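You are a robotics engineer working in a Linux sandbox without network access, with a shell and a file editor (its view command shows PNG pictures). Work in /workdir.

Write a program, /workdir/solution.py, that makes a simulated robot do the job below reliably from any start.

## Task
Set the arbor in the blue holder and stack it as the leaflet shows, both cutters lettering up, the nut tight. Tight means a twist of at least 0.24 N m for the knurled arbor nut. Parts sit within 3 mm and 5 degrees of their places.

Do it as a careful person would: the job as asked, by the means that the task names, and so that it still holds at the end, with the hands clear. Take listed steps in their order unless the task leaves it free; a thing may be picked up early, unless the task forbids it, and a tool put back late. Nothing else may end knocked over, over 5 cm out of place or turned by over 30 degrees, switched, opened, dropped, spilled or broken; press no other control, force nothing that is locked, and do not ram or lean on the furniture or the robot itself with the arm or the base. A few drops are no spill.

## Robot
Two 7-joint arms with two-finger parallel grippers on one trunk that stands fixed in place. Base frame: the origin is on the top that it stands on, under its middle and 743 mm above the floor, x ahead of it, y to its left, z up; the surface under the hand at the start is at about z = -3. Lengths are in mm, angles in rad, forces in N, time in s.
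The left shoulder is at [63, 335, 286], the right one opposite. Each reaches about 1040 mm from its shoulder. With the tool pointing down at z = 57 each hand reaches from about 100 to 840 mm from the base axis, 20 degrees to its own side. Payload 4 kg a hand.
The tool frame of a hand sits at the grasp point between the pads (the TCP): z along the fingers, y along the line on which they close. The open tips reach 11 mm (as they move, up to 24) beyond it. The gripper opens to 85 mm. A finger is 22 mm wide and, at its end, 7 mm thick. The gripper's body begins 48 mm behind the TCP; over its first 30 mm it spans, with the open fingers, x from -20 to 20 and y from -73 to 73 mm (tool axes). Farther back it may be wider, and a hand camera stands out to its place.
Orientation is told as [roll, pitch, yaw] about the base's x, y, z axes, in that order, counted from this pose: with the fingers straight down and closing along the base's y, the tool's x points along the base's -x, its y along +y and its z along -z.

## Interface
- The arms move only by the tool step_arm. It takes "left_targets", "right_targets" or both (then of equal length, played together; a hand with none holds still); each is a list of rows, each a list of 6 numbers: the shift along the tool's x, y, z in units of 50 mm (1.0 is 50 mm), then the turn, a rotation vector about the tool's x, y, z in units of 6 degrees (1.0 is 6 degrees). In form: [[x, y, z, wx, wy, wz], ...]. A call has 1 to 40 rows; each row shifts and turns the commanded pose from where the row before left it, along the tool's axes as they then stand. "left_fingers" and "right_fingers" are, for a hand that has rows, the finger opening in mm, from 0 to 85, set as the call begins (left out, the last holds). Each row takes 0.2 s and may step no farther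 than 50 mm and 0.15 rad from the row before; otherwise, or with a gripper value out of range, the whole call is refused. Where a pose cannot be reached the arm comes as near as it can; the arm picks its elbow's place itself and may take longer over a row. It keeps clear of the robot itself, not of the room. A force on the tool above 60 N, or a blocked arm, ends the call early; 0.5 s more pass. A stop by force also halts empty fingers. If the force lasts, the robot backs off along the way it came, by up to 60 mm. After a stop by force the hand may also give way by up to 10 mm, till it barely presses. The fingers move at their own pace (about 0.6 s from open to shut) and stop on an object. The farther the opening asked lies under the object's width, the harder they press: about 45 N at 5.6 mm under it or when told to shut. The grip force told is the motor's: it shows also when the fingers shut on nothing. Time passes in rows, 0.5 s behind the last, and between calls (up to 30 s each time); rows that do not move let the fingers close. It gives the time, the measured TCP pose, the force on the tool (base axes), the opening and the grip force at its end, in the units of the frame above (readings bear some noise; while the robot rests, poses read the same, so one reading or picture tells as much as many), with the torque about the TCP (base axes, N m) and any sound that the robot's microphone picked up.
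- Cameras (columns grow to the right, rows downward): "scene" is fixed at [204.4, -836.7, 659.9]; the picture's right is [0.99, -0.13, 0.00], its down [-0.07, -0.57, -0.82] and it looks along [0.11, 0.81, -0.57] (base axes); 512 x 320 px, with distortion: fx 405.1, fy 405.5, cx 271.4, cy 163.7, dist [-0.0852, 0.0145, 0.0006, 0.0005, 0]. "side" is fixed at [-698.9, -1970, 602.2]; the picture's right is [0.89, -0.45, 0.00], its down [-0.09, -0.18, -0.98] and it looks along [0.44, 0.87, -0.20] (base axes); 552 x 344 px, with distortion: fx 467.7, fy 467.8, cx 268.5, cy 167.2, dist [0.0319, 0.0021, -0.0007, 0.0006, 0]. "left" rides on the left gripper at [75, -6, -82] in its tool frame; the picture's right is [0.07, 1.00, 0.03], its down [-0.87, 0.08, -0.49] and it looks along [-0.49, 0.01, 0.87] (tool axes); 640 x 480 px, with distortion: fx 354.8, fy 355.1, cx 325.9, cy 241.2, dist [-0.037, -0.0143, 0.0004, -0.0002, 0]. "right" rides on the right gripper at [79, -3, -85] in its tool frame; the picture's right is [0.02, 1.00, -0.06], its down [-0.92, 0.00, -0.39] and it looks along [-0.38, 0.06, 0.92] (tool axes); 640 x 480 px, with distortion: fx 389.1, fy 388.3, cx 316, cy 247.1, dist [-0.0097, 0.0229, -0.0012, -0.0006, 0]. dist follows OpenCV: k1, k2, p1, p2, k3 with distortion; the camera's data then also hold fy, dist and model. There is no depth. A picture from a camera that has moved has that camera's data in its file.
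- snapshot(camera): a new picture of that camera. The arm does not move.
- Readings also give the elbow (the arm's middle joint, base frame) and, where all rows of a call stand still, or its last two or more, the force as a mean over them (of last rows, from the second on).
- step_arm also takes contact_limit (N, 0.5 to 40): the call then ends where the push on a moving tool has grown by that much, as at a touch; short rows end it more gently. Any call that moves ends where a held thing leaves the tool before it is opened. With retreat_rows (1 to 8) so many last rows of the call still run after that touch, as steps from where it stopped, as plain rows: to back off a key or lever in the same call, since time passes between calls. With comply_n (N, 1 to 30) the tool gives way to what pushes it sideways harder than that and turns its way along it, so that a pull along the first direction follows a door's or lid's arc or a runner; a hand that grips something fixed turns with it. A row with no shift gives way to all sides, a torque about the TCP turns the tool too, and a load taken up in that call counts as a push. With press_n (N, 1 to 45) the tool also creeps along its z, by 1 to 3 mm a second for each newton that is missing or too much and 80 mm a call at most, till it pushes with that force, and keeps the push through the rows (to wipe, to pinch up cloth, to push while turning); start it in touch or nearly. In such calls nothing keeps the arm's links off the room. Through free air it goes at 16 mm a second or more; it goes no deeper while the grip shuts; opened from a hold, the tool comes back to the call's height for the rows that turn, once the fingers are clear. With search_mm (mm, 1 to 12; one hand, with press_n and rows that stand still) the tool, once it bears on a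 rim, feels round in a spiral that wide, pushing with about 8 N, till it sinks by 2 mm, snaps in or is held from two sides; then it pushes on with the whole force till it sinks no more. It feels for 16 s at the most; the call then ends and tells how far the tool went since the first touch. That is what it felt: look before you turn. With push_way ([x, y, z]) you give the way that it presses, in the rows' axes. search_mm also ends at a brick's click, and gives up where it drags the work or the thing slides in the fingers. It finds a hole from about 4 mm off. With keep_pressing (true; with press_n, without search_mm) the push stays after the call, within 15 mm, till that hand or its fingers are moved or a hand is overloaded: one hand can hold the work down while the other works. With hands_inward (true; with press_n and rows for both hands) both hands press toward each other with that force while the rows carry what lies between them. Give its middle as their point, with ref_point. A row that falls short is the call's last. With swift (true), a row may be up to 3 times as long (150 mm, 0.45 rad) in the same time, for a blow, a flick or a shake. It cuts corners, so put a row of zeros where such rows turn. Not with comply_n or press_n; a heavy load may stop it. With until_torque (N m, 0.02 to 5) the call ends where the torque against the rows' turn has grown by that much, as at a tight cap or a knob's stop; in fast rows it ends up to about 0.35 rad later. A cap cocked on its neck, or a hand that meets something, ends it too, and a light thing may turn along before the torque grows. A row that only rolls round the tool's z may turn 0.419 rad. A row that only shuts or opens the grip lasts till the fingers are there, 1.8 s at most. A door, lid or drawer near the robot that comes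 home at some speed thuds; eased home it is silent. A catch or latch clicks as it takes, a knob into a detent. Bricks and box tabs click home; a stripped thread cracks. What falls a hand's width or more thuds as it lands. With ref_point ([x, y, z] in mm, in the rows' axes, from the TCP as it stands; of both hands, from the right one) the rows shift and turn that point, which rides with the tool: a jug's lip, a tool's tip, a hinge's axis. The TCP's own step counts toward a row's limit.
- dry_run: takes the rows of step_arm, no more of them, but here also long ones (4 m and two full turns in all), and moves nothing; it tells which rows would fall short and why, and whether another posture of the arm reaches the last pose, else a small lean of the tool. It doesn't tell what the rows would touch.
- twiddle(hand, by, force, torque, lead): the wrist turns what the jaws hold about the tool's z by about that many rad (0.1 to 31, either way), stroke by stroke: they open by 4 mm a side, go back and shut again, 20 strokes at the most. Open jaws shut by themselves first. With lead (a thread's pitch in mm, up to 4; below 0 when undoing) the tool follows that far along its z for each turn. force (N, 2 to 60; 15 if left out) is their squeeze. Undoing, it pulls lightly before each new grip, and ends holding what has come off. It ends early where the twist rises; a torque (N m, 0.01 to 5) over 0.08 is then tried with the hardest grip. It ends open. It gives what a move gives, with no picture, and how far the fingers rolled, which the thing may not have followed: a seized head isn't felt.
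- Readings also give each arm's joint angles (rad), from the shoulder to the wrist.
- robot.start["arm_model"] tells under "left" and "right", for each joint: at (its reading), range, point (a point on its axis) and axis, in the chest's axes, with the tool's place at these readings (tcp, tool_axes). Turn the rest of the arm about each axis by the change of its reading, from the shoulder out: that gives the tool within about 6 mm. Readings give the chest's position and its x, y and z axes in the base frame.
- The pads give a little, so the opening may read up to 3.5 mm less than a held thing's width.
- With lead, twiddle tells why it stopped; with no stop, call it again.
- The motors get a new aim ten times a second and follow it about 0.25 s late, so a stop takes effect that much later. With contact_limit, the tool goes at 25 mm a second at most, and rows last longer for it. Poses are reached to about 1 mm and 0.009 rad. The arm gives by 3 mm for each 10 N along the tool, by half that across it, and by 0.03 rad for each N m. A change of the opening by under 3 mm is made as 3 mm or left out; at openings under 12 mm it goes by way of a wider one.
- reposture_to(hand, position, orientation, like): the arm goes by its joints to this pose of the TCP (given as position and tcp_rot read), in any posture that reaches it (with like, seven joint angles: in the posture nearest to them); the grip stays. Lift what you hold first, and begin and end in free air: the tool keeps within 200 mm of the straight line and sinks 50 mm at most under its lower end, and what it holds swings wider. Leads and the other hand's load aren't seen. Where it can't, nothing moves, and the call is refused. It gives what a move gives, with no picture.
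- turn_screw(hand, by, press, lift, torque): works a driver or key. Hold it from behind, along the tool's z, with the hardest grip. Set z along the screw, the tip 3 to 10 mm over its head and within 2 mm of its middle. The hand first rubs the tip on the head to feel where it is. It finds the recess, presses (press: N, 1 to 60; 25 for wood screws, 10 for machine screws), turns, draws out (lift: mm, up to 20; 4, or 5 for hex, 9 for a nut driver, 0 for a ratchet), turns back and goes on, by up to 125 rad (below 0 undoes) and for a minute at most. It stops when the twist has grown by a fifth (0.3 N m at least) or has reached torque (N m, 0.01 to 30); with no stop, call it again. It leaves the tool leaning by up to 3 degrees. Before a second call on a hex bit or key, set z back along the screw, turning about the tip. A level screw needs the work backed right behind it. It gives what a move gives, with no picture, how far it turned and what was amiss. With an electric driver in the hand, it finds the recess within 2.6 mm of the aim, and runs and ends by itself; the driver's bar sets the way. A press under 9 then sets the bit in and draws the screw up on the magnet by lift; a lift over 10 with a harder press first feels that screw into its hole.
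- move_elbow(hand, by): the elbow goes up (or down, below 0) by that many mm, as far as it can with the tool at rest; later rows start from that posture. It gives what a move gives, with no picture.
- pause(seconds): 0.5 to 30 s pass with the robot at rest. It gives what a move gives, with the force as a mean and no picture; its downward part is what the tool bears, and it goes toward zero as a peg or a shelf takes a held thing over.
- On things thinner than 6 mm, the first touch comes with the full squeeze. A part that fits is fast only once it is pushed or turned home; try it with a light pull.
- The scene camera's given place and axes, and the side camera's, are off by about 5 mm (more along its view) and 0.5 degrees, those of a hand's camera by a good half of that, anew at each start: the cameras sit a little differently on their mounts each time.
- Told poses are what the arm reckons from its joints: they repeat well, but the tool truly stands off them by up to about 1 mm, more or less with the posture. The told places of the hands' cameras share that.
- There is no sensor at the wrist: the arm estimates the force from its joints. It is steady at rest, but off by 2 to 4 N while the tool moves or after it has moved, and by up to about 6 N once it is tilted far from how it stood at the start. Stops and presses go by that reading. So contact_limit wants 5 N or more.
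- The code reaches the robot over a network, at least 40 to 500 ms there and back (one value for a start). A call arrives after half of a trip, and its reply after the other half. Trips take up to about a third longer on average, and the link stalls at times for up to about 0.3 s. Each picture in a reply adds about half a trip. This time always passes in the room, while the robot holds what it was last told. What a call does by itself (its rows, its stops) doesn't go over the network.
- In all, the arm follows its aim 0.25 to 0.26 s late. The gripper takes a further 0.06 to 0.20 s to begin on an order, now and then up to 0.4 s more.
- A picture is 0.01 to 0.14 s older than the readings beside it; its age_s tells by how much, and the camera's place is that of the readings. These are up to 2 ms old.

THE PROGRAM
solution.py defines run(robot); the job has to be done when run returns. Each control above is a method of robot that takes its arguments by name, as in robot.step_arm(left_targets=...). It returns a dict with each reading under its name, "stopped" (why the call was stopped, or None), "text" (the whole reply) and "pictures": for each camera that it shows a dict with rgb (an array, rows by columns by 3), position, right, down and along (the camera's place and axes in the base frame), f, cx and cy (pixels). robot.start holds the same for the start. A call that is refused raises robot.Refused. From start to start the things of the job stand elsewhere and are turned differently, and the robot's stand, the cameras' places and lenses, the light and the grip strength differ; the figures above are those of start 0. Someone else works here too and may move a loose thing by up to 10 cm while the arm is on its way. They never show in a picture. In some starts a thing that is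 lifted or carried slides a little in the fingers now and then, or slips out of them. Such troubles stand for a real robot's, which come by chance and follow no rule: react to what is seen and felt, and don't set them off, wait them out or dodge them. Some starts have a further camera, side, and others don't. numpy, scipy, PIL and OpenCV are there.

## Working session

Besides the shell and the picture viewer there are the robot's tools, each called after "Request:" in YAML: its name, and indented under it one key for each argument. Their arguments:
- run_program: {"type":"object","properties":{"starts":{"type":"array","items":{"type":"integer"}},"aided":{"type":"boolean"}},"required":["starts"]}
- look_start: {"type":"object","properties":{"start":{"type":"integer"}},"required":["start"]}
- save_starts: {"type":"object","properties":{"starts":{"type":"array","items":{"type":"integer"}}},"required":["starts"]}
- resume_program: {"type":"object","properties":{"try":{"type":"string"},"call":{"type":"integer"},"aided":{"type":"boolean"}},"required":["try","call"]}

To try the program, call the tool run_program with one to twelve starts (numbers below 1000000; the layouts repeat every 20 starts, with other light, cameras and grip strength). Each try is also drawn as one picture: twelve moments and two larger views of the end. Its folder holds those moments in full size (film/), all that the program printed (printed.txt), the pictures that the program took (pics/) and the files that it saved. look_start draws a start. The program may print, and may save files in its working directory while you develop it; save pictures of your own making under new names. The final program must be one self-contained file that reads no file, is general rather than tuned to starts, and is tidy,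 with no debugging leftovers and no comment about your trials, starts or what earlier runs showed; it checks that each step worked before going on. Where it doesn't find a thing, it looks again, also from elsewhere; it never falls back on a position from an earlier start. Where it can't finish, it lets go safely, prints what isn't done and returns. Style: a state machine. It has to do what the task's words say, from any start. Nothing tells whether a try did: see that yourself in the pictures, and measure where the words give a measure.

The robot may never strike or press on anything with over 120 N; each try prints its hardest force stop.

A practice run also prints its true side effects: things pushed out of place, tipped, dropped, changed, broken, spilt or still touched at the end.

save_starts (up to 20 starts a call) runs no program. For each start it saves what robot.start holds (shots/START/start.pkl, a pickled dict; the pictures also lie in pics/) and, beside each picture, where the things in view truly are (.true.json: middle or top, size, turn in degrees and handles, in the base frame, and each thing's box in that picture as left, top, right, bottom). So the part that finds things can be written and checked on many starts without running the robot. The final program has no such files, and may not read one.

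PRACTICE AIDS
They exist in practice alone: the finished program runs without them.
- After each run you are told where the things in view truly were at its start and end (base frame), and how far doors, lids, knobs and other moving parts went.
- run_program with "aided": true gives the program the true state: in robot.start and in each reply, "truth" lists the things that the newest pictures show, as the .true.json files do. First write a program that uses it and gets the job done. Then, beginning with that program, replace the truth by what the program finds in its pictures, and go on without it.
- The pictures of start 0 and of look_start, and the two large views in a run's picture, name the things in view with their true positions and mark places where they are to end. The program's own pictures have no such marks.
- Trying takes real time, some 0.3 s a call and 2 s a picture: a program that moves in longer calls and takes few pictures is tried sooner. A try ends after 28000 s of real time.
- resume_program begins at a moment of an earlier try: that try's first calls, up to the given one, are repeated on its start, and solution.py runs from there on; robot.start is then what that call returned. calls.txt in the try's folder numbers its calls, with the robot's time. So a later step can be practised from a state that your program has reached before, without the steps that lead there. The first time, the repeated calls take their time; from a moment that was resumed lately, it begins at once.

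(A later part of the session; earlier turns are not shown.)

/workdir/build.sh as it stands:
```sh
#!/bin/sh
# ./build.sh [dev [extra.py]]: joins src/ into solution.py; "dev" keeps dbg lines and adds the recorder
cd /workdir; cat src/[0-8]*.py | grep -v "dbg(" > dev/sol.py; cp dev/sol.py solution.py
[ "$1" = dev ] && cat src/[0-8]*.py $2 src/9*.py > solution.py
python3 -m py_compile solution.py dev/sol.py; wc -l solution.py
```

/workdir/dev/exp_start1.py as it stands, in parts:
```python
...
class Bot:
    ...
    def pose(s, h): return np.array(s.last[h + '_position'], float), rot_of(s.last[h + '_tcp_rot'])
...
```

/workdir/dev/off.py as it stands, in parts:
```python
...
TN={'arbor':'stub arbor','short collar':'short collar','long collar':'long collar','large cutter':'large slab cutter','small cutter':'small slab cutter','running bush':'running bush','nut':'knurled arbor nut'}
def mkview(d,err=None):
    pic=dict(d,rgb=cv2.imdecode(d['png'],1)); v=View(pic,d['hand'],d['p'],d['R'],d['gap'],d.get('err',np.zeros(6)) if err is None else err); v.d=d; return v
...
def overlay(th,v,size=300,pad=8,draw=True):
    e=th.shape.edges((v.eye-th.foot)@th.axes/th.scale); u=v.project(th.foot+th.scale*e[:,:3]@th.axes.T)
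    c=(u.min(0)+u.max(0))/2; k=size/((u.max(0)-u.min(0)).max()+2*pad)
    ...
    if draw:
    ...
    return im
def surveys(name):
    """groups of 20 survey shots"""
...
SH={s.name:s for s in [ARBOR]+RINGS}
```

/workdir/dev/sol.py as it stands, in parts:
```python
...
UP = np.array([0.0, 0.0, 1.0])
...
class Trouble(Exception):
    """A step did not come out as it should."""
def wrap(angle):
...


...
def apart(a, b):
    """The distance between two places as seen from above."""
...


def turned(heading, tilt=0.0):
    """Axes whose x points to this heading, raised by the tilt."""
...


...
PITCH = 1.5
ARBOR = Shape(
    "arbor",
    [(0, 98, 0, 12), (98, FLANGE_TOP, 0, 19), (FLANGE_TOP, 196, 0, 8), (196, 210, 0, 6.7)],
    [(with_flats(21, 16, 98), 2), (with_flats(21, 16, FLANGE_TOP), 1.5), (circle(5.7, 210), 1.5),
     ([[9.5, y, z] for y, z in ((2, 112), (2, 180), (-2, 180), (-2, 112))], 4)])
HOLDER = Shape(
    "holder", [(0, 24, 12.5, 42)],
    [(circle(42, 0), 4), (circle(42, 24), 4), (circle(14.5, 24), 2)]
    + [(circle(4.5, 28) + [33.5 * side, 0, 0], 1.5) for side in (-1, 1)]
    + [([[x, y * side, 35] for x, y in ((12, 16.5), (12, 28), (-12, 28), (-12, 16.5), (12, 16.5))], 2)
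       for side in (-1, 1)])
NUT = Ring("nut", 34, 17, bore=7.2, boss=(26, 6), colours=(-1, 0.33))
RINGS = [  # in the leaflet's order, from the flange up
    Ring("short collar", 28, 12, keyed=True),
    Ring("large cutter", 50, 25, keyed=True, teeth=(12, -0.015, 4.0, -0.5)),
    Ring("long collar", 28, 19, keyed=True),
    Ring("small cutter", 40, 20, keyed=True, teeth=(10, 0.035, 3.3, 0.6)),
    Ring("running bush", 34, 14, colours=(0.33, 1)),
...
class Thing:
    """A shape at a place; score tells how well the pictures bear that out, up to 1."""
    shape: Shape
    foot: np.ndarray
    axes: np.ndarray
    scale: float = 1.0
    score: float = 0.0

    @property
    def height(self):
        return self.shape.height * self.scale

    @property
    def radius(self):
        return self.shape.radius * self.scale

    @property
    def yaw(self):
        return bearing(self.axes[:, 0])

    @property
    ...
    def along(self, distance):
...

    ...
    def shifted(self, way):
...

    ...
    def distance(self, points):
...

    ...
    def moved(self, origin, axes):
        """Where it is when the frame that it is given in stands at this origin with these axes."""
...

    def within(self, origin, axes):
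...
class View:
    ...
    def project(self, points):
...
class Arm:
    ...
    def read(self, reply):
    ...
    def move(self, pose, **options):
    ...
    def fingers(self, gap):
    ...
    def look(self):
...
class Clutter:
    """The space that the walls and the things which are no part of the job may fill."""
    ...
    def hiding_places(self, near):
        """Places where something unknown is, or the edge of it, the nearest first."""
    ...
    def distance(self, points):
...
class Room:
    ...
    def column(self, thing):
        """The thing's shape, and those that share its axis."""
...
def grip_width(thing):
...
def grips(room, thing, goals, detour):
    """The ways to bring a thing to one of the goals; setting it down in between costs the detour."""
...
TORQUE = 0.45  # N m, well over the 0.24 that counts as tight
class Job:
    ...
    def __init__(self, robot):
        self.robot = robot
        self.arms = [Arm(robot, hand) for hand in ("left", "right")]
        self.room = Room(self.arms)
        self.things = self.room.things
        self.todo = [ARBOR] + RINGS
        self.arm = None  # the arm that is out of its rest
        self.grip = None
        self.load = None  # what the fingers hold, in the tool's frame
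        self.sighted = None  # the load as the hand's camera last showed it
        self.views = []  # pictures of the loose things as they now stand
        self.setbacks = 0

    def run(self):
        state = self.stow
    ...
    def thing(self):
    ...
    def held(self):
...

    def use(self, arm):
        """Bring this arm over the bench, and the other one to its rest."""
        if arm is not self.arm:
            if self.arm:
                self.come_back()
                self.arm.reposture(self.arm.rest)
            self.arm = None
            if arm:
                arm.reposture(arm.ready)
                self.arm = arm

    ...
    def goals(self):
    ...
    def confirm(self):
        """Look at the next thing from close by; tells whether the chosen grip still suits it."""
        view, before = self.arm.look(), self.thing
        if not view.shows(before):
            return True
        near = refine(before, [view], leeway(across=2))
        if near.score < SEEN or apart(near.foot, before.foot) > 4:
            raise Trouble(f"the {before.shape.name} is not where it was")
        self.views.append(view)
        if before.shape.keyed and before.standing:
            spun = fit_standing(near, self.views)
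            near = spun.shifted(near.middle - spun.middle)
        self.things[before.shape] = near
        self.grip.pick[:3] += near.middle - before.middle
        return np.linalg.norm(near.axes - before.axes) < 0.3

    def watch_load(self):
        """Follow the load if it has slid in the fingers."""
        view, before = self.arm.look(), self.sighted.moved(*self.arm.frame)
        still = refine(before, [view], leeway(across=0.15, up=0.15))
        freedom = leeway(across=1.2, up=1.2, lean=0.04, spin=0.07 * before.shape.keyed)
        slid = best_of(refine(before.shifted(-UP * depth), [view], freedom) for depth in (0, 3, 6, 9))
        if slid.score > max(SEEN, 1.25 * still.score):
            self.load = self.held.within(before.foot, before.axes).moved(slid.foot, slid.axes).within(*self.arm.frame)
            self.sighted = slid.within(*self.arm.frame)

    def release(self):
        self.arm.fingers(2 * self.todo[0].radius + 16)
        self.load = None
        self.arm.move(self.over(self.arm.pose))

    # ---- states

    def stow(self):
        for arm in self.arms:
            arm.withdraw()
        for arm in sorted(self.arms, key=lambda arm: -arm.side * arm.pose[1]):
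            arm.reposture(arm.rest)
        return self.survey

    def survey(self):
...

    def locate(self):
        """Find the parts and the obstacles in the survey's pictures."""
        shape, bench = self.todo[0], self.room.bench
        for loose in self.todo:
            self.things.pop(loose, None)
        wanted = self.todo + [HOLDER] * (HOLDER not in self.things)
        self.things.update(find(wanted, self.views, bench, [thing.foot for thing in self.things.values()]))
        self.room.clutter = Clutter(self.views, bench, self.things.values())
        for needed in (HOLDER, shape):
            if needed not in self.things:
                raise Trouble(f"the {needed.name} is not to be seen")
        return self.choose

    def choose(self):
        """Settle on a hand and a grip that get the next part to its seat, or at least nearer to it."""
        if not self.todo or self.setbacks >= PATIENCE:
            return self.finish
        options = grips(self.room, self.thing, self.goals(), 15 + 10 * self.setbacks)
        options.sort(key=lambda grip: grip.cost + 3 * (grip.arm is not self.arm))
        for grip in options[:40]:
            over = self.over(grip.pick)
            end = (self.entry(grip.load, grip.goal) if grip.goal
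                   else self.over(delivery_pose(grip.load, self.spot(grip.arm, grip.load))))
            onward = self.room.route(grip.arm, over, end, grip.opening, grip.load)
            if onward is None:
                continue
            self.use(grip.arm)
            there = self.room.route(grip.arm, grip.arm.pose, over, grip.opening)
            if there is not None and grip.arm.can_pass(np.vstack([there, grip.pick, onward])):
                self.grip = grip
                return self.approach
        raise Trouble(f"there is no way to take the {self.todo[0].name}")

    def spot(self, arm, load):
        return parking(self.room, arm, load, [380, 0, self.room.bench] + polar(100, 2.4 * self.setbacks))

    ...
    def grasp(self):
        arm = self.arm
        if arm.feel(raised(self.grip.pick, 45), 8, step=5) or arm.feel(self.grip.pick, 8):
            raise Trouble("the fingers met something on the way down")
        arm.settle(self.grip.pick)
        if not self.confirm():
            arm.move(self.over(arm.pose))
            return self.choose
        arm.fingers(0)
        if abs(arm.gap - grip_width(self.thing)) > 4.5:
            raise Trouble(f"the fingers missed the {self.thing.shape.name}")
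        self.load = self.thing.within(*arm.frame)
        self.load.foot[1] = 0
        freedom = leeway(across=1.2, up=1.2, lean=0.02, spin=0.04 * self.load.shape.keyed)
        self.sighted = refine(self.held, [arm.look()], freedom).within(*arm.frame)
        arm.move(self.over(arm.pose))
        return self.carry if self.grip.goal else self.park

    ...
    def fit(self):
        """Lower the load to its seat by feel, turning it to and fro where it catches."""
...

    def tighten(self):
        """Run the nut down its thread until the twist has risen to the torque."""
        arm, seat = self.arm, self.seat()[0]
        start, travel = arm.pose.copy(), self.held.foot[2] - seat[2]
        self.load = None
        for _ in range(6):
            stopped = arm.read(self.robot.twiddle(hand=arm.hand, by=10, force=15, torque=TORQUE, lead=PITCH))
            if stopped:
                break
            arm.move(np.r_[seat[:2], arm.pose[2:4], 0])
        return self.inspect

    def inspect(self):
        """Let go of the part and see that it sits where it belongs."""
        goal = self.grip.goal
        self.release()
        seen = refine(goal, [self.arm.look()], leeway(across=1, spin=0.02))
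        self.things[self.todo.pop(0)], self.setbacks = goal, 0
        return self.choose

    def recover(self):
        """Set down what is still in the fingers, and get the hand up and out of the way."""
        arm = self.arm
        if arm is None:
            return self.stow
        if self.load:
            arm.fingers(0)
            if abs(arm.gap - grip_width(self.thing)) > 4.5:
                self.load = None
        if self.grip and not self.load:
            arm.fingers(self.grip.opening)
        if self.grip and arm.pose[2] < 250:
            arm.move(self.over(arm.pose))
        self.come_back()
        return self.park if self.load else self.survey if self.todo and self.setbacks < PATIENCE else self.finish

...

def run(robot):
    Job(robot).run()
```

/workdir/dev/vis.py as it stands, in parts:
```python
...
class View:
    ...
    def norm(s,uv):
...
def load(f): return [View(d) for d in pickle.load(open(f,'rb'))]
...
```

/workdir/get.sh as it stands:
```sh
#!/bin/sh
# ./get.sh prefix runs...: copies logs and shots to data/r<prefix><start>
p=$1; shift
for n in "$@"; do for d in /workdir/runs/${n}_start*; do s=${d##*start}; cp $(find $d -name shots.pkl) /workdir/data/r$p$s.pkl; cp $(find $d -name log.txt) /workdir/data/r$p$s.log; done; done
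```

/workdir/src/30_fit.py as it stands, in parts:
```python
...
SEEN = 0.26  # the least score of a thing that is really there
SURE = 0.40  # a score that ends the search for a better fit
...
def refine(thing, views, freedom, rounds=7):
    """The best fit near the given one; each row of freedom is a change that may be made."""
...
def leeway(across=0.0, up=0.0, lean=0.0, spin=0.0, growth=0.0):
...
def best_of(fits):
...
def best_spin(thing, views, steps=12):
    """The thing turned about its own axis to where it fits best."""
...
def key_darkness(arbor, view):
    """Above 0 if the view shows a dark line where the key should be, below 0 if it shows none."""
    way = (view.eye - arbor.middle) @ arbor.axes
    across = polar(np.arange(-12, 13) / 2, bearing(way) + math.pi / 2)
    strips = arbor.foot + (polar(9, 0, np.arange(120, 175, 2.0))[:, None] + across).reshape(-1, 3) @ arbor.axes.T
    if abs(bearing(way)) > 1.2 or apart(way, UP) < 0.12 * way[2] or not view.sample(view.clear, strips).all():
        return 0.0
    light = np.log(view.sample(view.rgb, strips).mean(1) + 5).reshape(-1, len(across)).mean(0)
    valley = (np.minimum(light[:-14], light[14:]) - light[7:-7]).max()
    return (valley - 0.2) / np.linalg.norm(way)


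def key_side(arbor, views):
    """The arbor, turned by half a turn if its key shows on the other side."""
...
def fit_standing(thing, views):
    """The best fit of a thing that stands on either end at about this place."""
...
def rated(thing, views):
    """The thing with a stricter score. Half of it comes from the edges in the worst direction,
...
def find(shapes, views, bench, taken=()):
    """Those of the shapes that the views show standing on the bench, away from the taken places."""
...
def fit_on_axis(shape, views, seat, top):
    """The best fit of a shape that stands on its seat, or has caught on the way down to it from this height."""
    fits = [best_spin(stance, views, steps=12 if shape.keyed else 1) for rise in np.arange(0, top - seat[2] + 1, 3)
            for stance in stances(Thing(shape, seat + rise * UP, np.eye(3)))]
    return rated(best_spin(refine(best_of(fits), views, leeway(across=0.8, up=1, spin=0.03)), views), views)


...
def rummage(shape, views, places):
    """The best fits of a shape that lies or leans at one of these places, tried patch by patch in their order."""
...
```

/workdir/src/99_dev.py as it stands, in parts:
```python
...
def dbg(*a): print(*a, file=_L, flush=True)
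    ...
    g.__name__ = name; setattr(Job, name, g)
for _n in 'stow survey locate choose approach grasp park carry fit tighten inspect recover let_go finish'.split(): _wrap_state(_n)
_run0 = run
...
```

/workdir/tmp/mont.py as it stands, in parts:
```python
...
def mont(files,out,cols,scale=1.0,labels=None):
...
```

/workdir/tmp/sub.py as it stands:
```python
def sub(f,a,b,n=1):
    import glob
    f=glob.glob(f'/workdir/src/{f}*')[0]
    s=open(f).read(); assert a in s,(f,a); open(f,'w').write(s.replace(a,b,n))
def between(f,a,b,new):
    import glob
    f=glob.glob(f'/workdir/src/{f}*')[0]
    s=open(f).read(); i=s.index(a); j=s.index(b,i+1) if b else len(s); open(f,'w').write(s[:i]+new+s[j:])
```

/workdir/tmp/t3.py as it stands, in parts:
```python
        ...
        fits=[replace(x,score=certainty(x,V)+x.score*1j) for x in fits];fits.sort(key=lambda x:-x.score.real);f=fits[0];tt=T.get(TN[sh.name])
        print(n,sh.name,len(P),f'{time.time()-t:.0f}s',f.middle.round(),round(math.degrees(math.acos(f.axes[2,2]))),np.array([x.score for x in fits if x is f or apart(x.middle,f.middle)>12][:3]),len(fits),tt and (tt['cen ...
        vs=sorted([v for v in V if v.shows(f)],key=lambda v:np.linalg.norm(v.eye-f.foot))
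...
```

```bash
cd /workdir && cp -r src src_v2a && PYTHONPATH=tmp python3 - <<'EOF'
from sub import *
between('80','    def locate(self):','    def choose(self):','''    def locate(self):
        """Find the standing parts and the obstacles in the survey's pictures."""
        for loose in self.todo:
            self.things.pop(loose, None)
        wanted = self.todo + [HOLDER] * (HOLDER not in self.things)
        self.things.update(find(wanted, self.views, self.room.bench, [thing.foot for thing in self.things.values()]))
        for f in self.things.values(): dbg('FOUND', f.shape.name, f.foot, f.upright, round(math.degrees(f.yaw)), round(f.score, 2))
        if HOLDER not in self.things:
            raise Trouble("the holder is not to be seen")
        if self.todo == RINGS:
            self.things[ARBOR] = key_side(self.things[ARBOR], self.views)
        self.room.clutter = Clutter(self.views, self.room.bench, self.things.values())
        return self.choose if self.todo[0] in self.things and self.thing.score > SURE else self.search

    def search(self):
        """Look for the next part over its seat, and lying or leaning wherever something unknown is."""
        shape, (seat, top) = self.todo[0], self.seat()
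        fits = [fit_on_axis(shape, self.views, seat, top)]
        if shape in self.things:
            fits.append(self.things.pop(shape))
        if best_of(fits).score < SURE:
            places = self.room.clutter.hiding_places(self.lost_at)
            unclaimed = np.min([thing.distance(places + 5 * UP) for thing in self.things.values()], 0) > 3
            fits += rummage(shape, self.views, places[unclaimed])
        found = best_of(fits)
        for f in sorted(fits, key=lambda f: -f.score)[:4]: dbg('SEARCH', f.middle, f.axes[:, 2], round(math.degrees(f.yaw)), round(f.score, 2))
        if found.score < SEEN:
            raise Trouble(f"the {shape.name} is not to be seen")
        self.things[shape] = found
        self.room.clutter = Clutter(self.views, self.room.bench, self.things.values())
        if shape is not NUT and found.upright and np.linalg.norm(found.foot - seat) < 2.5:
            self.tick_off(replace(found, foot=seat))
        return self.choose

''')
sub('80','''            return self.finish
        options = grips(''','''            return self.finish
        if self.todo[0] not in self.things:
            return self.survey
        options = grips(''')
sub('80','''        self.setbacks = 0

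    def run''','''        self.lost_at = np.zeros(3)  # where the hand was at the last trouble
        self.setbacks = 0

    def run''')
sub('80','''    def use(self, arm):''','''    @property
    def holding(self):
        return abs(self.arm.gap - grip_width(self.thing)) < 4.5

    def use(self, arm):''')
sub('80','''        if abs(arm.gap - grip_width(self.thing)) > 4.5:
            raise Trouble(f"the fingers missed''','''        if not self.holding:
            raise Trouble(f"the fingers missed''')
sub('80','''            if abs(arm.gap - grip_width(self.thing)) > 4.5:
                self.load = None''','''            self.load = self.load if self.holding else None''')
sub('80','''            return self.stow
        if self.load:''','''            return self.stow
        self.lost_at = arm.pose[:3]
        if self.load:''')
sub('80','''        if before.shape.keyed and before.standing:''','''        if before.standing and (before.shape.keyed or before.shape.faces_differ):''')
sub('80','''        return np.linalg.norm(near.axes - before.axes) < 0.3''','''        return np.linalg.norm((near.axes - before.axes)[:, 0 if before.shape.keyed else 2:]) < 0.3''')
between('80','    def watch_load(self):','    def release(self):','''    def watch_load(self):
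        """Follow the load if it has slid in the fingers."""
        if not self.holding:
            raise Trouble(f"the {self.arm.hand} hand has lost what it held")
        view, before = self.arm.look(), self.sighted.moved(*self.arm.frame)
        still = refine(before, [view], leeway(across=0.4, up=0.4, spin=0.015))
        freedom = leeway(across=1.2, up=1.2, lean=0.04, spin=0.07 * before.shape.keyed)
        slid = best_of(refine(before.shifted(-UP * depth), [view], freedom) for depth in (0, 3, 6, 9))
        dbg('LOAD', (slid.middle - before.middle) @ self.arm.tool, np.degrees(Rotation.from_matrix(slid.axes @ before.axes.T).as_rotvec()) @ self.arm.tool, round(still.score, 2), round(slid.score, 2), 'SLID' * (slid.score > max(SEEN, 1.25 * still.score)))
        if slid.score > max(SEEN, 1.25 * still.score):
            self.load = self.held.within(before.foot, before.axes).moved(slid.foot, slid.axes).within(*self.arm.frame)
            self.sighted = slid.within(*self.arm.frame)

''')
sub('80','''    # ---- states
''','''    def tick_off(self, seated):
        self.things[self.todo.pop(0)], self.setbacks = seated, 0

    # ---- states
''')
sub('80','''        self.load.foot[1] = 0
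''','''        self.load.foot[1] = 0
        if self.todo == [NUT] and self.thing.upright and ARBOR in self.room.column(self.thing):
            return self.tighten
''')
between('80','    def tighten(self):','    def recover(self):','''    def tighten(self):
        """Run the nut down its thread until the twist has risen to the torque."""
        arm, seat = self.arm, self.seat()[0]
        home = arm.pose[2] + seat[2] - self.held.foot[2]
        self.load, stopped = None, None
        for _ in range(6):
            stopped = arm.read(self.robot.twiddle(hand=arm.hand, by=10, force=15, torque=TORQUE, lead=PITCH))
            dbg('TWIST', stopped, round(arm.pose[2] - home, 1))
            if stopped or arm.pose[2] < home - 3:
                break
            arm.move(np.r_[seat[:2], arm.pose[2:4], 0])
        if "rose to the torque" not in (stopped or "") or arm.pose[2] > home + 3:
            raise Trouble(f"the nut did not come tight on its seat: {stopped or 'it turns freely'}")
        return self.inspect

    def inspect(self):
        """Let go of the part and see that it sits where it belongs."""
        goal = self.grip.goal or self.goals()[0]
        self.release()
        seen = refine(goal, [self.arm.look()], leeway(across=1, spin=0.02))
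        dbg('SET', seen.foot - goal.foot, round(math.degrees(wrap(seen.yaw - goal.yaw)), 1), round(seen.score, 2))
        if seen.score < 0.2:
            raise Trouble(f"the {goal.shape.name} does not show on its seat")
        self.tick_off(goal)
        return self.choose

''')
sub('30','''    return rated(best_spin(refine(best_of(fits), views, leeway(across=0.8, up=1, spin=0.03)), views), views)''','''    return rated(fit_standing(refine(best_of(fits), views, leeway(across=0.8, up=1, spin=0.03)), views), views)''')
sub('30','(valley - 0.2)','(valley - 0.3)')
sub('99',"survey locate choose","survey locate search choose")
EOF
./build.sh dev; grep -c "STATE survey" data/r*.log; for n in 21 23 24 26 30 34; do echo $n; grep "STATE survey" data/r$n.log | tr '\n' ';'; echo; done
```

```text
1480 solution.py
data/r21.log:4
data/r23.log:2
data/r24.log:1
data/r25.log:1
data/r26.log:3
data/r30.log:1
data/r33.log:1
data/r34.log:2
data/ra25.log:3
data/rb27.log:1
data/rb28.log:1
data/rb29.log:2
data/rb31.log:1
data/rb32.log:2
data/rb35.log:2
data/rb36.log:2
data/rb37.log:1
data/rb38.log:0
data/rb39.log:2
21
STATE survey arbor;STATE survey long collar;STATE survey long collar;STATE survey long collar;
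23
STATE survey arbor;STATE survey large cutter;
24
STATE survey arbor;
26
STATE survey arbor;STATE survey short collar;STATE survey long collar;
30
STATE survey arbor;
34
STATE survey arbor;STATE survey arbor;
```

```bash
cd /workdir && export OMP_NUM_THREADS=1 OPENBLAS_NUM_THREADS=1 && cat > tmp/t6.py <<'EOF'
import sys; sys.path.insert(0,'dev')
from off import *
cv2.setNumThreads(1)
for a in sys.argv[1:]:
    n,k,done=a.split(':');done=int(done);S,z=surveys(n);V=[mkview(d) for d in S[int(k)]]
    V0=[mkview(d,S[1][[x['hand'] for x in S[1]].index(d['hand'])]['err']) for d in S[0]]
    H=find([HOLDER],V0,z)[HOLDER]; del V0
    order=[ARBOR]+RINGS
    for i in (done-1,done):
        if i<0: continue
        sh=order[i];t=time.time()
        seat,top=(H.along(-72),H.along(35)[2]) if i==0 else (H.along(38+sum(r.height for r in RINGS[:i-1])),H.along(138)[2])
        f=fit_on_axis(sh,V,seat,top)
        print(a,sh.name,'true' if i<done else 'absent',f.middle-seat-UP*sh.height/2,f.upright,round(math.degrees(wrap(f.yaw-H.yaw))),round(f.score,2),f'{time.time()-t:.0f}s',flush=True)
EOF
python3 tmp/t6.py 21:1:3 23:1:2 34:1:0 > tmp/o1 & python3 tmp/t6.py 26:1:1 26:2:3 > tmp/o2; wait; cat tmp/o1 tmp/o2; python3 tmp/t5.py 2>&1 | tail -22
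```

```text
21:1:3 large cutter true [ 0.7  -0.11 -0.08] True 1 0.3 4s
21:1:3 long collar absent [ 0.89 -0.24 37.65] True 146 0.11 1s
23:1:2 short collar true [ 0.29 -0.06  0.12] True -142 0.18 3s
23:1:2 large cutter absent [-0.22 -0.09 53.9 ] True -79 0.04 6s
34:1:0 arbor absent [ 0.4   5.75 -1.5 ] True -178 0.02 6s
26:1:1 arbor true [-0.1  -0.1  -0.73] True -179 0.44 4s
26:1:1 short collar absent [ 0.03  0.29 80.96] True -88 0.09 2s
26:2:3 large cutter true [0.82 0.46 0.09] True 121 0.3 5s
26:2:3 long collar absent [ 0.82  0.55 36.79] True 130 0.1 1s
21 True [ 0.7  0.5 -0.2] [ 0.  -0.1  0.1 -0. ] close [1.  1.3] []
23 True [-0.2] [-0.2 -0.2  0.  -0.  -0.  -0.1] close [] [-0.1 -0.1]
24 True [ 1.   1.7 -0.1] [] close [] [0.1 0.3]
25 True [0.6 0.6 0.1] [-0.2 -0.1 -0.1] close [0.7 1. ] []
26 True [0.6 0.8 0.4] [-0.  -0.  -0.  -0.1] close [] [-0.2 -0.2]
33 True [] [-0.] close [] [-0. -0.]
34 True [0.7 0.5] [ 0. -0. -0.] close [0.4 0.6] []
b27 True [-0.2  0.6  0.7  0.7] [-0.1 -0.1] close [] []
b28 True [ 0.6  0.  -0.2] [-0.  -0.1 -0.1] close [] []
b29 True [] [-0.1 -0.  -0.  -0.1 -0.  -0.  -0. ] close [0.7 1.1] []
b32 True [] [-0.2 -0.2] close [0.5 0.9] []
b35 True [0.7] [-0.2 -0.1 -0.  -0.1] close [0.4 0.8] []
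b36 True [] [-0.2 -0.1 -0.1] close [0.6 1. ] []
b37 True [-0.1  1.1 -0.3  0.4 -0.1] [-0.1 -0.1] close [] [-0.2 -0.1]
b39 True [ 1.2  0.8  0.6  0.7 -0.1  0.1] [ 0.1 -0. ] close [] [-0.  0.]
10 True [1.5 1.6 1. ] [] close [] []
11 True [0.6 0.8 0.8 0.7 0.8] [] close [] []
18 True [0.6] [-0.1 -0.2 -0.1 -0.  -0.2 -0.1 -0.1] close [] []
20 True [0.3 0.5 0.9 0.8 0.9] [] close [] []
2 True [1.  1.2] [0.1 0.1 0.  0. ] close [] []
```

```bash
cd /workdir && PYTHONPATH=tmp python3 - <<'EOF'
from sub import *
sub('30','''    return rated(fit_standing(refine(best_of(fits), views, leeway(across=0.8, up=1, spin=0.03)), views), views)''','''    fit = rated(fit_standing(refine(best_of(fits), views, leeway(across=0.8, up=1, spin=0.03)), views), views)
    return fit if shape is ARBOR else replace(fit, score=fit.score / 0.6)  # the spindle hides much of a ring''')
sub('80','seen.score < 0.2','seen.score < 0.15')
sub('80','''def run(robot):
''','''def run(robot):
    cv2.setNumThreads(1)
''')
EOF
./build.sh dev
```

```text
1482 solution.py
```

Request:
run_program:
  starts: [47,48]

```text
start 47: the program ran to its end; ended at 629 s after 210 calls; force stops 0; side effects: none; picture: runs/021_start47/film.png
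truly, at the start (base frame, mm): stub arbor middle [218.0, 12.0, 96.0], turned 55.0 degrees; short collar middle [417.0, -29.0, -3.0], turned 179.0 degrees; large slab cutter middle [457.0, -115.0, 3.0], turned 67.0 degrees; long collar middle [217.0, 145.0, 0.0], turned -100.0 degrees; small slab cutter middle [307.0, -109.0, 1.0], turned -153.0 degrees; running bush middle [331.0, -182.0, -2.0], turned 28.0 degrees; knurled arbor nut middle [178.0, -186.0, -1.0], turned -143.0 degrees; leaflet middle [652.0, -20.0, 117.0], turned -96.0 degrees; micrometer case middle [607.0, -435.0, 6.0], turned -136.0 degrees; arbor block middle [363.0, 148.0, 18.0], turned -89.0 degrees
truly, at the end (base frame, mm): stub arbor middle [331.0, 0.0, 24.0], turned 84.0 degrees; short collar middle [331.0, 0.0, 35.0], turned 80.0 degrees; large slab cutter middle [331.0, 0.0, 53.0], turned 86.0 degrees; long collar middle [331.0, 0.0, 75.0], turned 81.0 degrees; small slab cutter middle [331.0, 0.0, 95.0], turned 85.0 degrees; running bush middle [331.0, 0.0, 112.0], turned 28.0 degrees; knurled arbor nut middle [331.0, 0.0, 127.0], turned -170.0 degrees
The arbor is stacked and its nut is tight.
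real 733 pics 56

start 48: the program ran to its end; ended at 776 s after 255 calls; force stops 0; side effects: none; picture: runs/021_start48/film.png
truly, at the start (base frame, mm): stub arbor middle [354.0, -2.0, 104.0], turned -67.0 degrees; short collar middle [254.0, 35.0, 5.0], turned -30.0 degrees; large slab cutter middle [84.0, -90.0, 12.0], turned 20.0 degrees; long collar middle [461.0, 290.0, 9.0], turned 51.0 degrees; small slab cutter middle [185.0, 114.0, 9.0], turned 32.0 degrees; running bush middle [255.0, -61.0, 6.0], turned -10.0 degrees; knurled arbor nut middle [322.0, 413.0, 8.0], turned 85.0 degrees; leaflet middle [509.0, -89.0, 134.0], turned -135.0 degrees; arbor block middle [451.0, 188.0, 26.0], turned -134.0 degrees
truly, at the end (base frame, mm): stub arbor middle [294.0, 74.0, 32.0], turned -134.0 degrees; short collar middle [294.0, 75.0, 43.0], turned -133.0 degrees; large slab cutter middle [294.0, 75.0, 62.0], turned -132.0 degrees; long collar middle [294.0, 74.0, 84.0], turned -134.0 degrees; small slab cutter middle [294.0, 75.0, 103.0], turned -135.0 degrees; running bush middle [294.0, 74.0, 120.0], turned -126.0 degrees; knurled arbor nut middle [294.0, 74.0, 136.0], turned -80.0 degrees
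The arbor is stacked and its nut is tight.
real 881 pics 67
```

View /workdir/runs/021_start47/film.png

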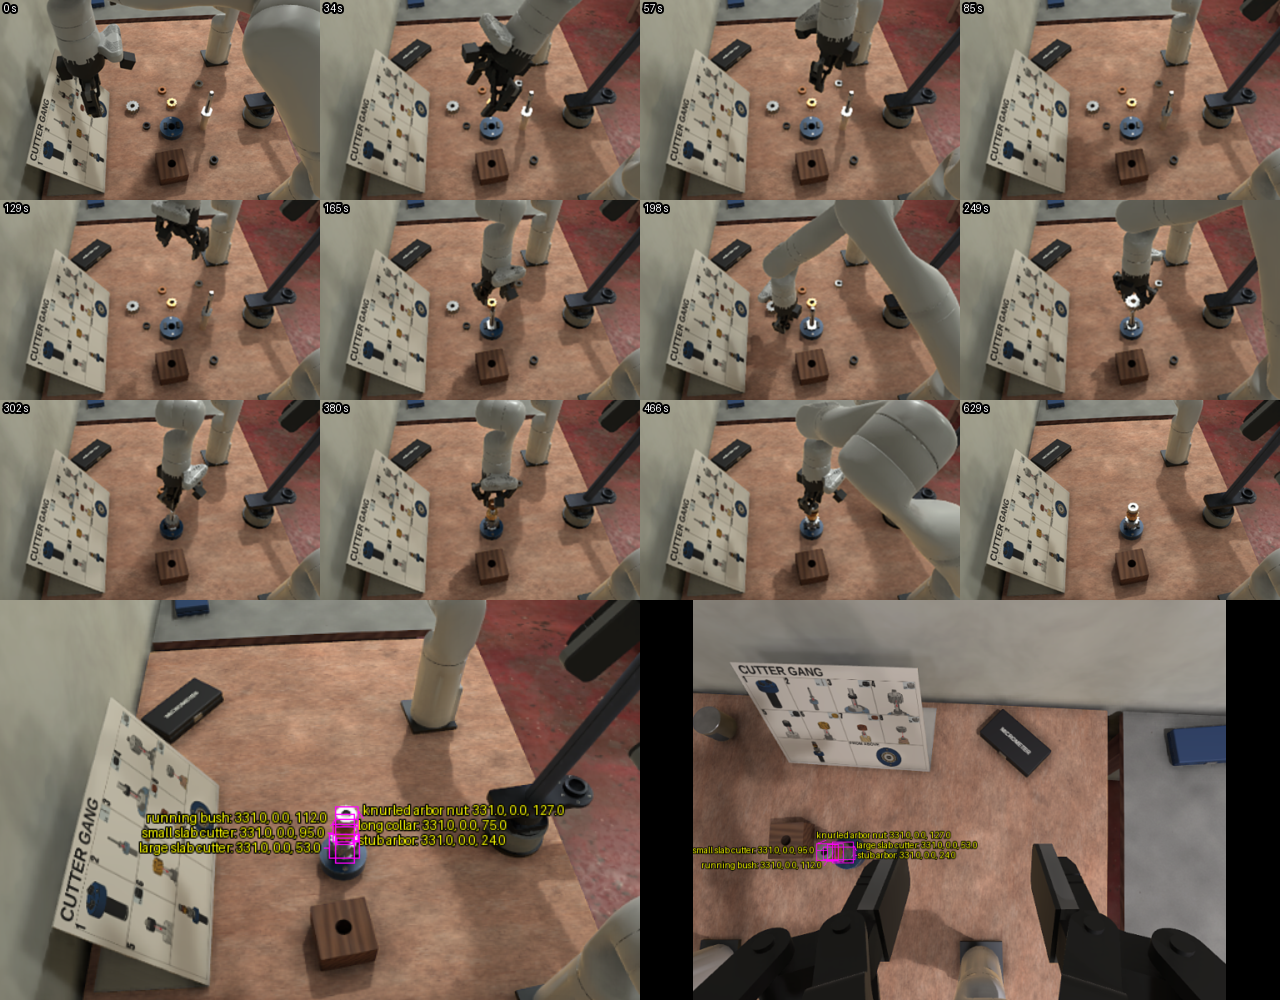

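```bash
cd /workdir && ./get.sh "" 021 && cat > lg.sh <<'EOF'
#!/bin/sh
# ./lg.sh N [pattern]: condensed log
grep -v "^   \|^dry\|^STATE \(approach\|grasp\|carry\|fit\|inspect\|locate\|stow\)" /workdir/data/r$1.log | grep "${2:-.}" | sed 's/  */ /g' | cut -c1-130
EOF
chmod +x lg.sh; ./lg.sh 47; ./lg.sh 48 "GRIP\|SET\|TROUBLE\|PARK\|TWIST\|FIT\|SLID"
```

```text
STATE survey arbor
CAL -7.6268800847135845 {'left': array([-4. , 2.97, -2.5 , -0. , 0. , 0. ]), 'right': array([-0.46, 1.13, -3.26, 0. , 0. , 0. ])}
FOUND arbor [218.45 12.5 -7.63] True 55 0.48
FOUND short collar [416.79 -28.77 -7.63] True -18 0.45
FOUND large cutter [ 456.75 -114.11 -7.63] True 66 0.47
FOUND long collar [217.7 144.84 -7.63] True -101 0.47
FOUND small cutter [ 307.36 -108.28 -7.63] True -153 0.44
FOUND running bush [ 331.16 -180.75 -7.63] True 84 0.49
FOUND nut [ 178.32 -185.2 -7.63] True -111 0.58
FOUND holder [331.21 -0.34 -7.63] True 84 0.47
STATE choose arbor
GRIP right 0 [218.45 12.5 176.14 1.37 0. ] 42.0 straight
NEAR [217.61 12.84 -7.63] 0.63
SPUN 56 True 0.51
NEAR [218.22 13.45 -7.63] 0.46
SPUN 56 True 0.49
BASE [-1.49 -0.78 1.7 ] [ 0.26 0.23 -0.51] 0.58
LOAD [ 0.59 0.12 -0.01] [-0.34 0.19 1.87] 0.6 0.61 
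FIT 10 0 [-0.38 0.49 -0.1 ] 0
SET [-0.33 0.51 0. ] -1.2 0.64
STATE choose short collar
GRIP right 3 [416.79 -28.77 18.47 -0.31 0. ] 54.0 straight
NEAR [417.58 -28.4 -7.63] 0.5
SPUN 179 True 0.45
STATE choose short collar
GRIP left 3 [417.58 -28.4 18.47 5.64 0. ] 54.0 straight
NEAR [417.72 -29.38 -7.63] 0.52
SPUN -180 True 0.43
NEAR [418. -30.05 -7.63] 0.38
SPUN 174 True 0.35
BASE [-2.25 0. 2.99] [ 0.49 -1.46 -0.25] 0.45
LOAD [-0.11 -0.4 0.34] [ 0.26 -0.81 -4.95] 0.53 0.56 
FIT 10 30.0 [-0.13 -0.97 68. ] 0
FIT 20 30.0 [-0.02 -0.93 30. ] 0
SET [ 0.02 -0.42 0. ] 2.1 0.31
STATE choose large cutter
GRIP left 2 [ 456.75 -114.11 21.15 3.67 0. ] 76.0 straight
NEAR [ 457.04 -114.79 -7.63] 0.6
SPUN 66 True 0.48
NEAR [ 456.42 -115.15 -7.63] 0.37
SPUN 66 True 0.38
BASE [-1.85 -0.11 2.11] [-0.05 -0.71 -0.55] 0.47
LOAD [-0.16 0.14 0.2 ] [-0.71 0.41 -0.83] 0.42 0.42 
FIT 10 15.0 [-0.46 -0.53 17.2 ] 0
SET [ 0.8 -0.36 0. ] 2.2 0.38
STATE choose long collar
GRIP right 0 [217.7 144.84 18.47 -0.93 0. ] 54.0 straight
NEAR [216.94 144.96 -7.63] 0.54
SPUN -100 True 0.49
NEAR [217.54 143.43 -7.63] 0.39
SPUN -99 True 0.4
BASE [-2.54 0.12 2.96] [ 0.67 -1.32 1.22] 0.56
LOAD [-0.91 -0.1 0.46] [-0.15 -1.1 6.28] 0.55 0.58 
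FIT 10 0.0 [-0.78 0.77 0.2 ] 0
SET [-0.12 0.11 0. ] -1.1 0.32
STATE choose small cutter
GRIP right 1 [ 307.36 -108.28 17.7 -1.42 0. ] 66.0 straight
NEAR [ 307.33 -108.55 -7.63] 0.49
SPUN -154 True 0.44
NEAR [ 307.45 -110.05 -7.63] 0.35
SPUN -154 True 0.35
BASE [-2.03 0.27 2.67] [-1.01 -1.46 0.29] 0.47
LOAD [-0.39 -0.39 0.29] [ 1.14 -0.14 -0.35] 0.47 0.48 
FIT 10 0.0 [-0.63 0.39 0. ] 0
SET [-0.08 0.26 0. ] 0.0 0.37
STATE choose running bush
GRIP right 2 [ 331.16 -180.75 17.84 1.47 0. ] 60.0 straight
NEAR [ 331.39 -180.76 -7.63] 0.63
NEAR [ 331.94 -181.42 -7.63] 0.46
BASE [-1.96 0.34 2.99] [ 0.26 -2.02 0.01] 0.51
LOAD [-0.87 0. 1.96] [-0.84 -1.21 -0.03] 0.6 0.6 
FIT 10 0.0 [-0.06 0.22 0.1 ] 0
SET [-0.26 1.55 0. ] -0.6 0.34
STATE choose nut
GRIP left 0 [ 178.32 -185.2 17.84 -0.06 0. ] 60.0 straight
NEAR [ 178.94 -186.57 -7.63] 0.68
SPUN 107 True 0.55
NEAR [ 179.44 -186.4 -7.63] 0.42
SPUN 94 True 0.46
BASE [-1.44 0.06 2.01] [ 0.2 -0.51 -0. ] 0.6
LOAD [-0.29 0.03 0.8 ] [-0.13 -1.06 -0.01] 0.53 0.52 
FIT 10 0.0 [-0.17 0.02 8.9 ] 0
STATE tighten nut
TWIST None 7.0
TWIST None 4.5
TWIST None 3.3
TWIST the twist at the wrist rose to the torque asked for 1.1
SET [-0.86 -0.13 0. ] -0.7 0.61
STATE choose 
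STATE finish 
GRIP right 0 [354.35 -2.45 183.47 2.2 0. ] 42.0 straight
FIT 10 0 [-0.08 -0.53 -0.1 ] 0
SET [0.29 0.14 0. ] 0.1 0.67
GRIP left 32 [249.93 31.92 27.99 3.83 -0.3 ] 54.0 via the bench
PARK [ 0.6 -0.41 0.05]
GRIP left 7 [330.02 269.91 25.86 8.08 0. ] 54.0 straight
GRIP left 7 [331.24 269.91 25.86 0.26 -0. ] 54.0 straight
GRIP left 7 [331.16 269.4 25.86 0.43 0. ] 54.0 straight
GRIP left 7 [331.84 269.34 25.86 8.15 0. ] 54.0 straight
FIT 10 28.5 [-0.45 -0.16 27.97] 0
SET [0.33 0.46 0. ] 1.2 0.34
GRIP left 12 [ 84.51 -89.87 28.47 4.33 0. ] 76.0 straight
FIT 10 15.0 [ 0.02 -0.02 16.6 ] 0
SET [-0.06 0.34 0. ] 1.9 0.36
GRIP left 2 [460.8 290.27 25.8 1.25 0. ] 54.0 straight
GRIP left 2 [461.25 290.14 25.8 8.4 0. ] 54.0 straight
GRIP left 1 [461.07 290.27 25.8 0.95 0. ] 54.0 straight
GRIP left 2 [461.18 290.02 25.8 1.06 0. ] 54.0 straight
FIT 10 0.0 [-0.23 -0.62 -0. ] 0
SET [-0.27 0.57 0. ] 0.6 0.3
GRIP right 0 [184.91 113.86 25.02 1.82 0. ] 66.0 straight
FIT 10 0.0 [ 0.61 -0.14 -0. ] 0
SET [0.21 0.62 0. ] 0.4 0.32
GRIP right 1 [255.64 -60.4 25.16 2.2 0. ] 60.0 straight
FIT 10 0.0 [0.71 0.31 0.1 ] 0
SET [-0.22 0.52 0. ] 0.1 0.36
GRIP left 4 [321.59 412.39 25.16 0.64 0. ] 60.0 straight
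FIT 10 0.0 [-0.31 -0.57 8.5 ] 0
TWIST None 6.2
TWIST None 3.9
TWIST None 0.7
TWIST the twist at the wrist rose to the torque asked for -2.2
SET [-0.92 -0.29 -0. ] 0.4 0.68
```

```bash
cd /workdir && export OMP_NUM_THREADS=1 OPENBLAS_NUM_THREADS=1; grep -n "twiddle" -A3 src_v1/80_job.py | head; grep "shot\|SPUN\|NEAR\|STATE choose" data/r48.log | sed -n '21,90p' | tr '\n' ' ' | sed 's/  */ /g; s/STATE/\n/g'; cat > tmp/t7.py <<'EOF'
import sys; sys.path.insert(0,'dev')
from off import *
import re
def closeups(n):
    D=pickle.load(open(f'data/r{n}.pkl','rb'));L=open(f'data/r{n}.log').read()
    for m in re.finditer(r'shot (\d+)\nNEAR \[(.*?)\]',L):
        d=D[int(m.group(1))];name=d['tag'].split(' ',1)[1]
        yield int(m.group(1)),Thing(SH[name],np.array(m.group(2).split(),float),np.eye(3)),d
if __name__=='__main__':
    o=[];Ls=[]
    for n in sys.argv[1:]:
        for i,th,d in closeups(n):
            if 'collar' in th.shape.name:
                im=overlay(th,mkview(d),180,draw=False);o.append(np.uint8(255*(im/255)**.6));Ls.append(f'{n}:{i}')
    mont(o,'tmp/m1.png',8,1,Ls)
EOF
python3 tmp/t7.py 47 48
```

```text
196:            r = self.robot.twiddle(hand=arm.hand, by=12, force=15, torque=0.5, lead=1.5)
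197-            dbg(r['fingers rolled'], r['strokes'])
198-            if arm.read(r):
199-                break

 choose arbor shot 20 NEAR [354.7 -1.87 -0.3 ] 0.62 SPUN -66 True 0.56 shot 21 NEAR [354.55 -1.74 -0.3 ] 0.58 SPUN -67 True 0.55 shot 22 shot 23 shot 24 
 choose short collar shot 25 NEAR [253.69 35.51 -0.3 ] 0.52 SPUN -33 True 0.48 shot 26 NEAR [253.99 35.81 -0.3 ] 0.33 SPUN -34 True 0.43 shot 27 shot 28 shot 29 
 choose short collar shot 30 NEAR [331.23 269.9 -0.24] 0.56 SPUN -93 True 0.57 
 choose short collar shot 31 NEAR [331.17 269.4 -0.24] 0.56 SPUN -107 True 0.55 
 choose short collar shot 32 NEAR [331.18 269.49 -0.24] 0.55 SPUN -114 True 0.55 shot 33 NEAR [331.81 269.46 -0.24] 0.39 SPUN 131 True 0.46 
 choose short collar shot 34 NEAR [331.72 270. -0.24] 0.54 SPUN 131 True 0.46 shot 35 NEAR [331.42 270.58 -0.24] 0.41 SPUN 130 True 0.42 shot 36 shot 37 shot 38 
 choose large cutter shot 39 NEAR [ 83.54 -90.04 -0.3 ] 0.59 SPUN 19 True 0.53 shot 40 NEAR [ 83.23 -90.27 -0.3 ] 0.47 SPUN 20 True 0.49 shot 41 shot 42 shot 43 
 choose long collar shot 44 NEAR [461.25 290.14 -0.3 ] 0.55 SPUN 157 True 0.51 
 choose long collar shot 45 NEAR [461.07 290.27 -0.3 ] 0.58 SPUN -18 True 0.53 
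 choose long collar shot 46 NEAR [461.18 290.02 -0.3 ] 0.59 SPUN 49 True 0.54 
 choose long collar shot 47 NEAR [461.23 289.94 -0.3 ] 0.6 
```

View /workdir/tmp/m1.png

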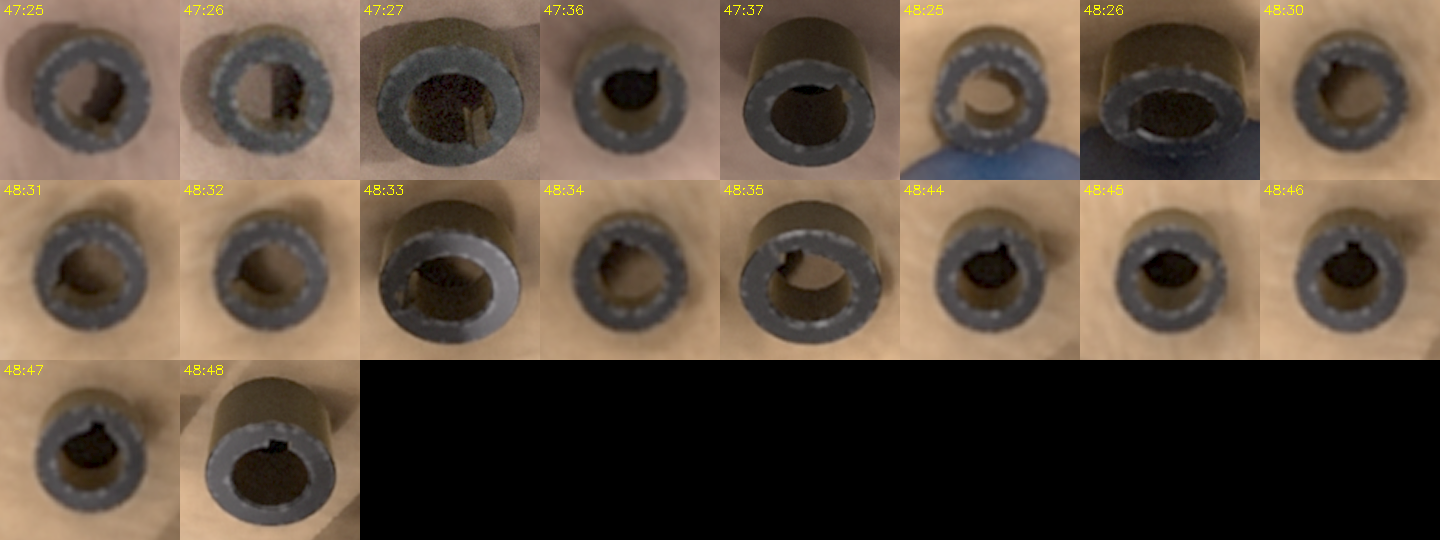

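```bash
cd /workdir && export OMP_NUM_THREADS=1 OPENBLAS_NUM_THREADS=1; ls shots | head -50 | tr '\n' ' '; ls shots/21 shots/21/pics; python3 - <<'EOF'
import json,glob,pickle
LT={}
for d in glob.glob('shots/*'):
    s=int(d.split('/')[1])%20
    for f in glob.glob(d+'/**/*.true.json',recursive=True):
        j=json.load(open(f)); j=j if isinstance(j,list) else j.get('things',j)
        for t in j: LT.setdefault(s,{})[t['name']]=t
for s in range(1,21):
    for d in pickle.load(open(f'data/s{s}.pkl','rb')):
        for t in d['truth'] or []: LT.setdefault(s%20,{}).setdefault(t['name'],t)
print({s:len(LT[s]) for s in sorted(LT)}); print(LT[1]['short collar'])
pickle.dump(LT,open('data/LT.pkl','wb'))
import numpy as np
for n in ['short collar','large slab cutter','stub arbor','knurled arbor nut']:
    print(n,np.unique([str(LT[s][n]['size']) for s in LT if n in LT[s]]))
EOF
grep -h -B1 -m3 "NEAR\|CLOSE" data/r33.log | cut -c1-100
```

```text
0 1 10 11 12 13 14 15 16 17 18 19 2 21 22 23 24 25 26 27 28 29 3 30 31 32 33 34 35 36 37 38 39 4 40 5 6 7 8 9 shots/21:
pics
start.pkl

shots/21/pics:
000_left.json
000_left.png
000_left.true.json
000_right.json
000_right.png
000_right.true.json
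000_scene.json
000_scene.png
000_scene.true.json
000_side.json
000_side.png
000_side.true.json
{0: 10, 1: 11, 2: 11, 3: 11, 4: 10, 5: 11, 6: 10, 7: 11, 8: 10, 9: 11, 10: 10, 11: 11, 12: 11, 13: 11, 14: 10, 15: 10, 16: 11, 17: 11, 18: 11, 19: 11}
{'name': 'short collar', 'centre': [206.0, 367.0, 3.0], 'size': [28.0, 28.0, 12.0], 'yaw': 107.0, 'tilt': 0, 'foot_top_z': [-3.0, 9.0]}
short collar ['[28.0, 28.0, 12.0]']
large slab cutter ['[50.0, 49.0, 25.0]']
stub arbor ['[42.0, 32.0, 210.0]']
knurled arbor nut ['[34.0, 34.0, 17.0]']
   shot 20
NEAR [199.23 512.95  -5.05] 0.57
--
   shot 21
NEAR [199.18 513.07  -5.05] 0.55
--
   shot 27
NEAR [347.31  18.41  -5.05] 0.59
```

```bash
cd /workdir && export OMP_NUM_THREADS=1 OPENBLAS_NUM_THREADS=1; cat > tmp/mkset.py <<'EOF'
import sys; sys.path.insert(0,'dev')
from off import *
from t7 import closeups
import glob,re
LT=pickle.load(open('data/LT.pkl','rb'));out=[]
for f in sorted(glob.glob('data/r*.log')):
    n=f[6:-4]
    try: C=list(closeups(n))
    except Exception as e: print(n,e);continue
    for i,th,d in C:
        t=LT[int(re.sub(r'\D','',n))%20][TN[th.shape.name]]
        if th.shape.keyed and th.shape is not ARBOR and apart(t['centre'],th.foot)<3:
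            out.append(dict(n=n,i=i,name=th.shape.name,foot=th.foot,yaw=math.radians(t['yaw']),d=d,low=d['p'][2]<100))
pickle.dump(out,open('data/keyset.pkl','wb'))
from collections import Counter
print(Counter((o['name'],o['low']) for o in out))
EOF
python3 tmp/mkset.py; cat > tmp/t8.py <<'EOF'
import sys; sys.path.insert(0,'dev')
from off import *
cv2.setNumThreads(1)
K=pickle.load(open('data/keyset.pkl','rb'));o=[];L=[]
for k in K:
    if k['low'] and 'collar' in k['name']:
        v=mkview(k['d']);th=Thing(SH[k['name']],k['foot'],turned(k['yaw']))
        th=refine(th,[v],leeway(across=1.2,up=1.2))
        g=np.mgrid[-15:15:120j,-15:15:120j]
        P=th.along(th.height)+np.stack([-g[0],-g[1],0*g[0]],-1)@th.axes.T
        im=cv2.remap(v.rgb[...,::-1],v.project(P),None,cv2.INTER_LINEAR);o.append(np.uint8(255*(im/255)**.6));L.append(f"{k['n']}:{k['i']}")
mont(o,'tmp/m1.png',11,1,L)
EOF
python3 tmp/t8.py
```

```text
b31 [Errno 2] No such file or directory: 'data/rb31.pkl'
Counter({('long collar', np.False_): 23, ('short collar', np.False_): 22, ('large cutter', np.False_): 20, ('short collar', np.True_): 19, ('large cutter', np.True_): 16, ('long collar', np.True_): 16, ('small cutter', np.False_): 14, ('small cutter', np.True_): 14})
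```

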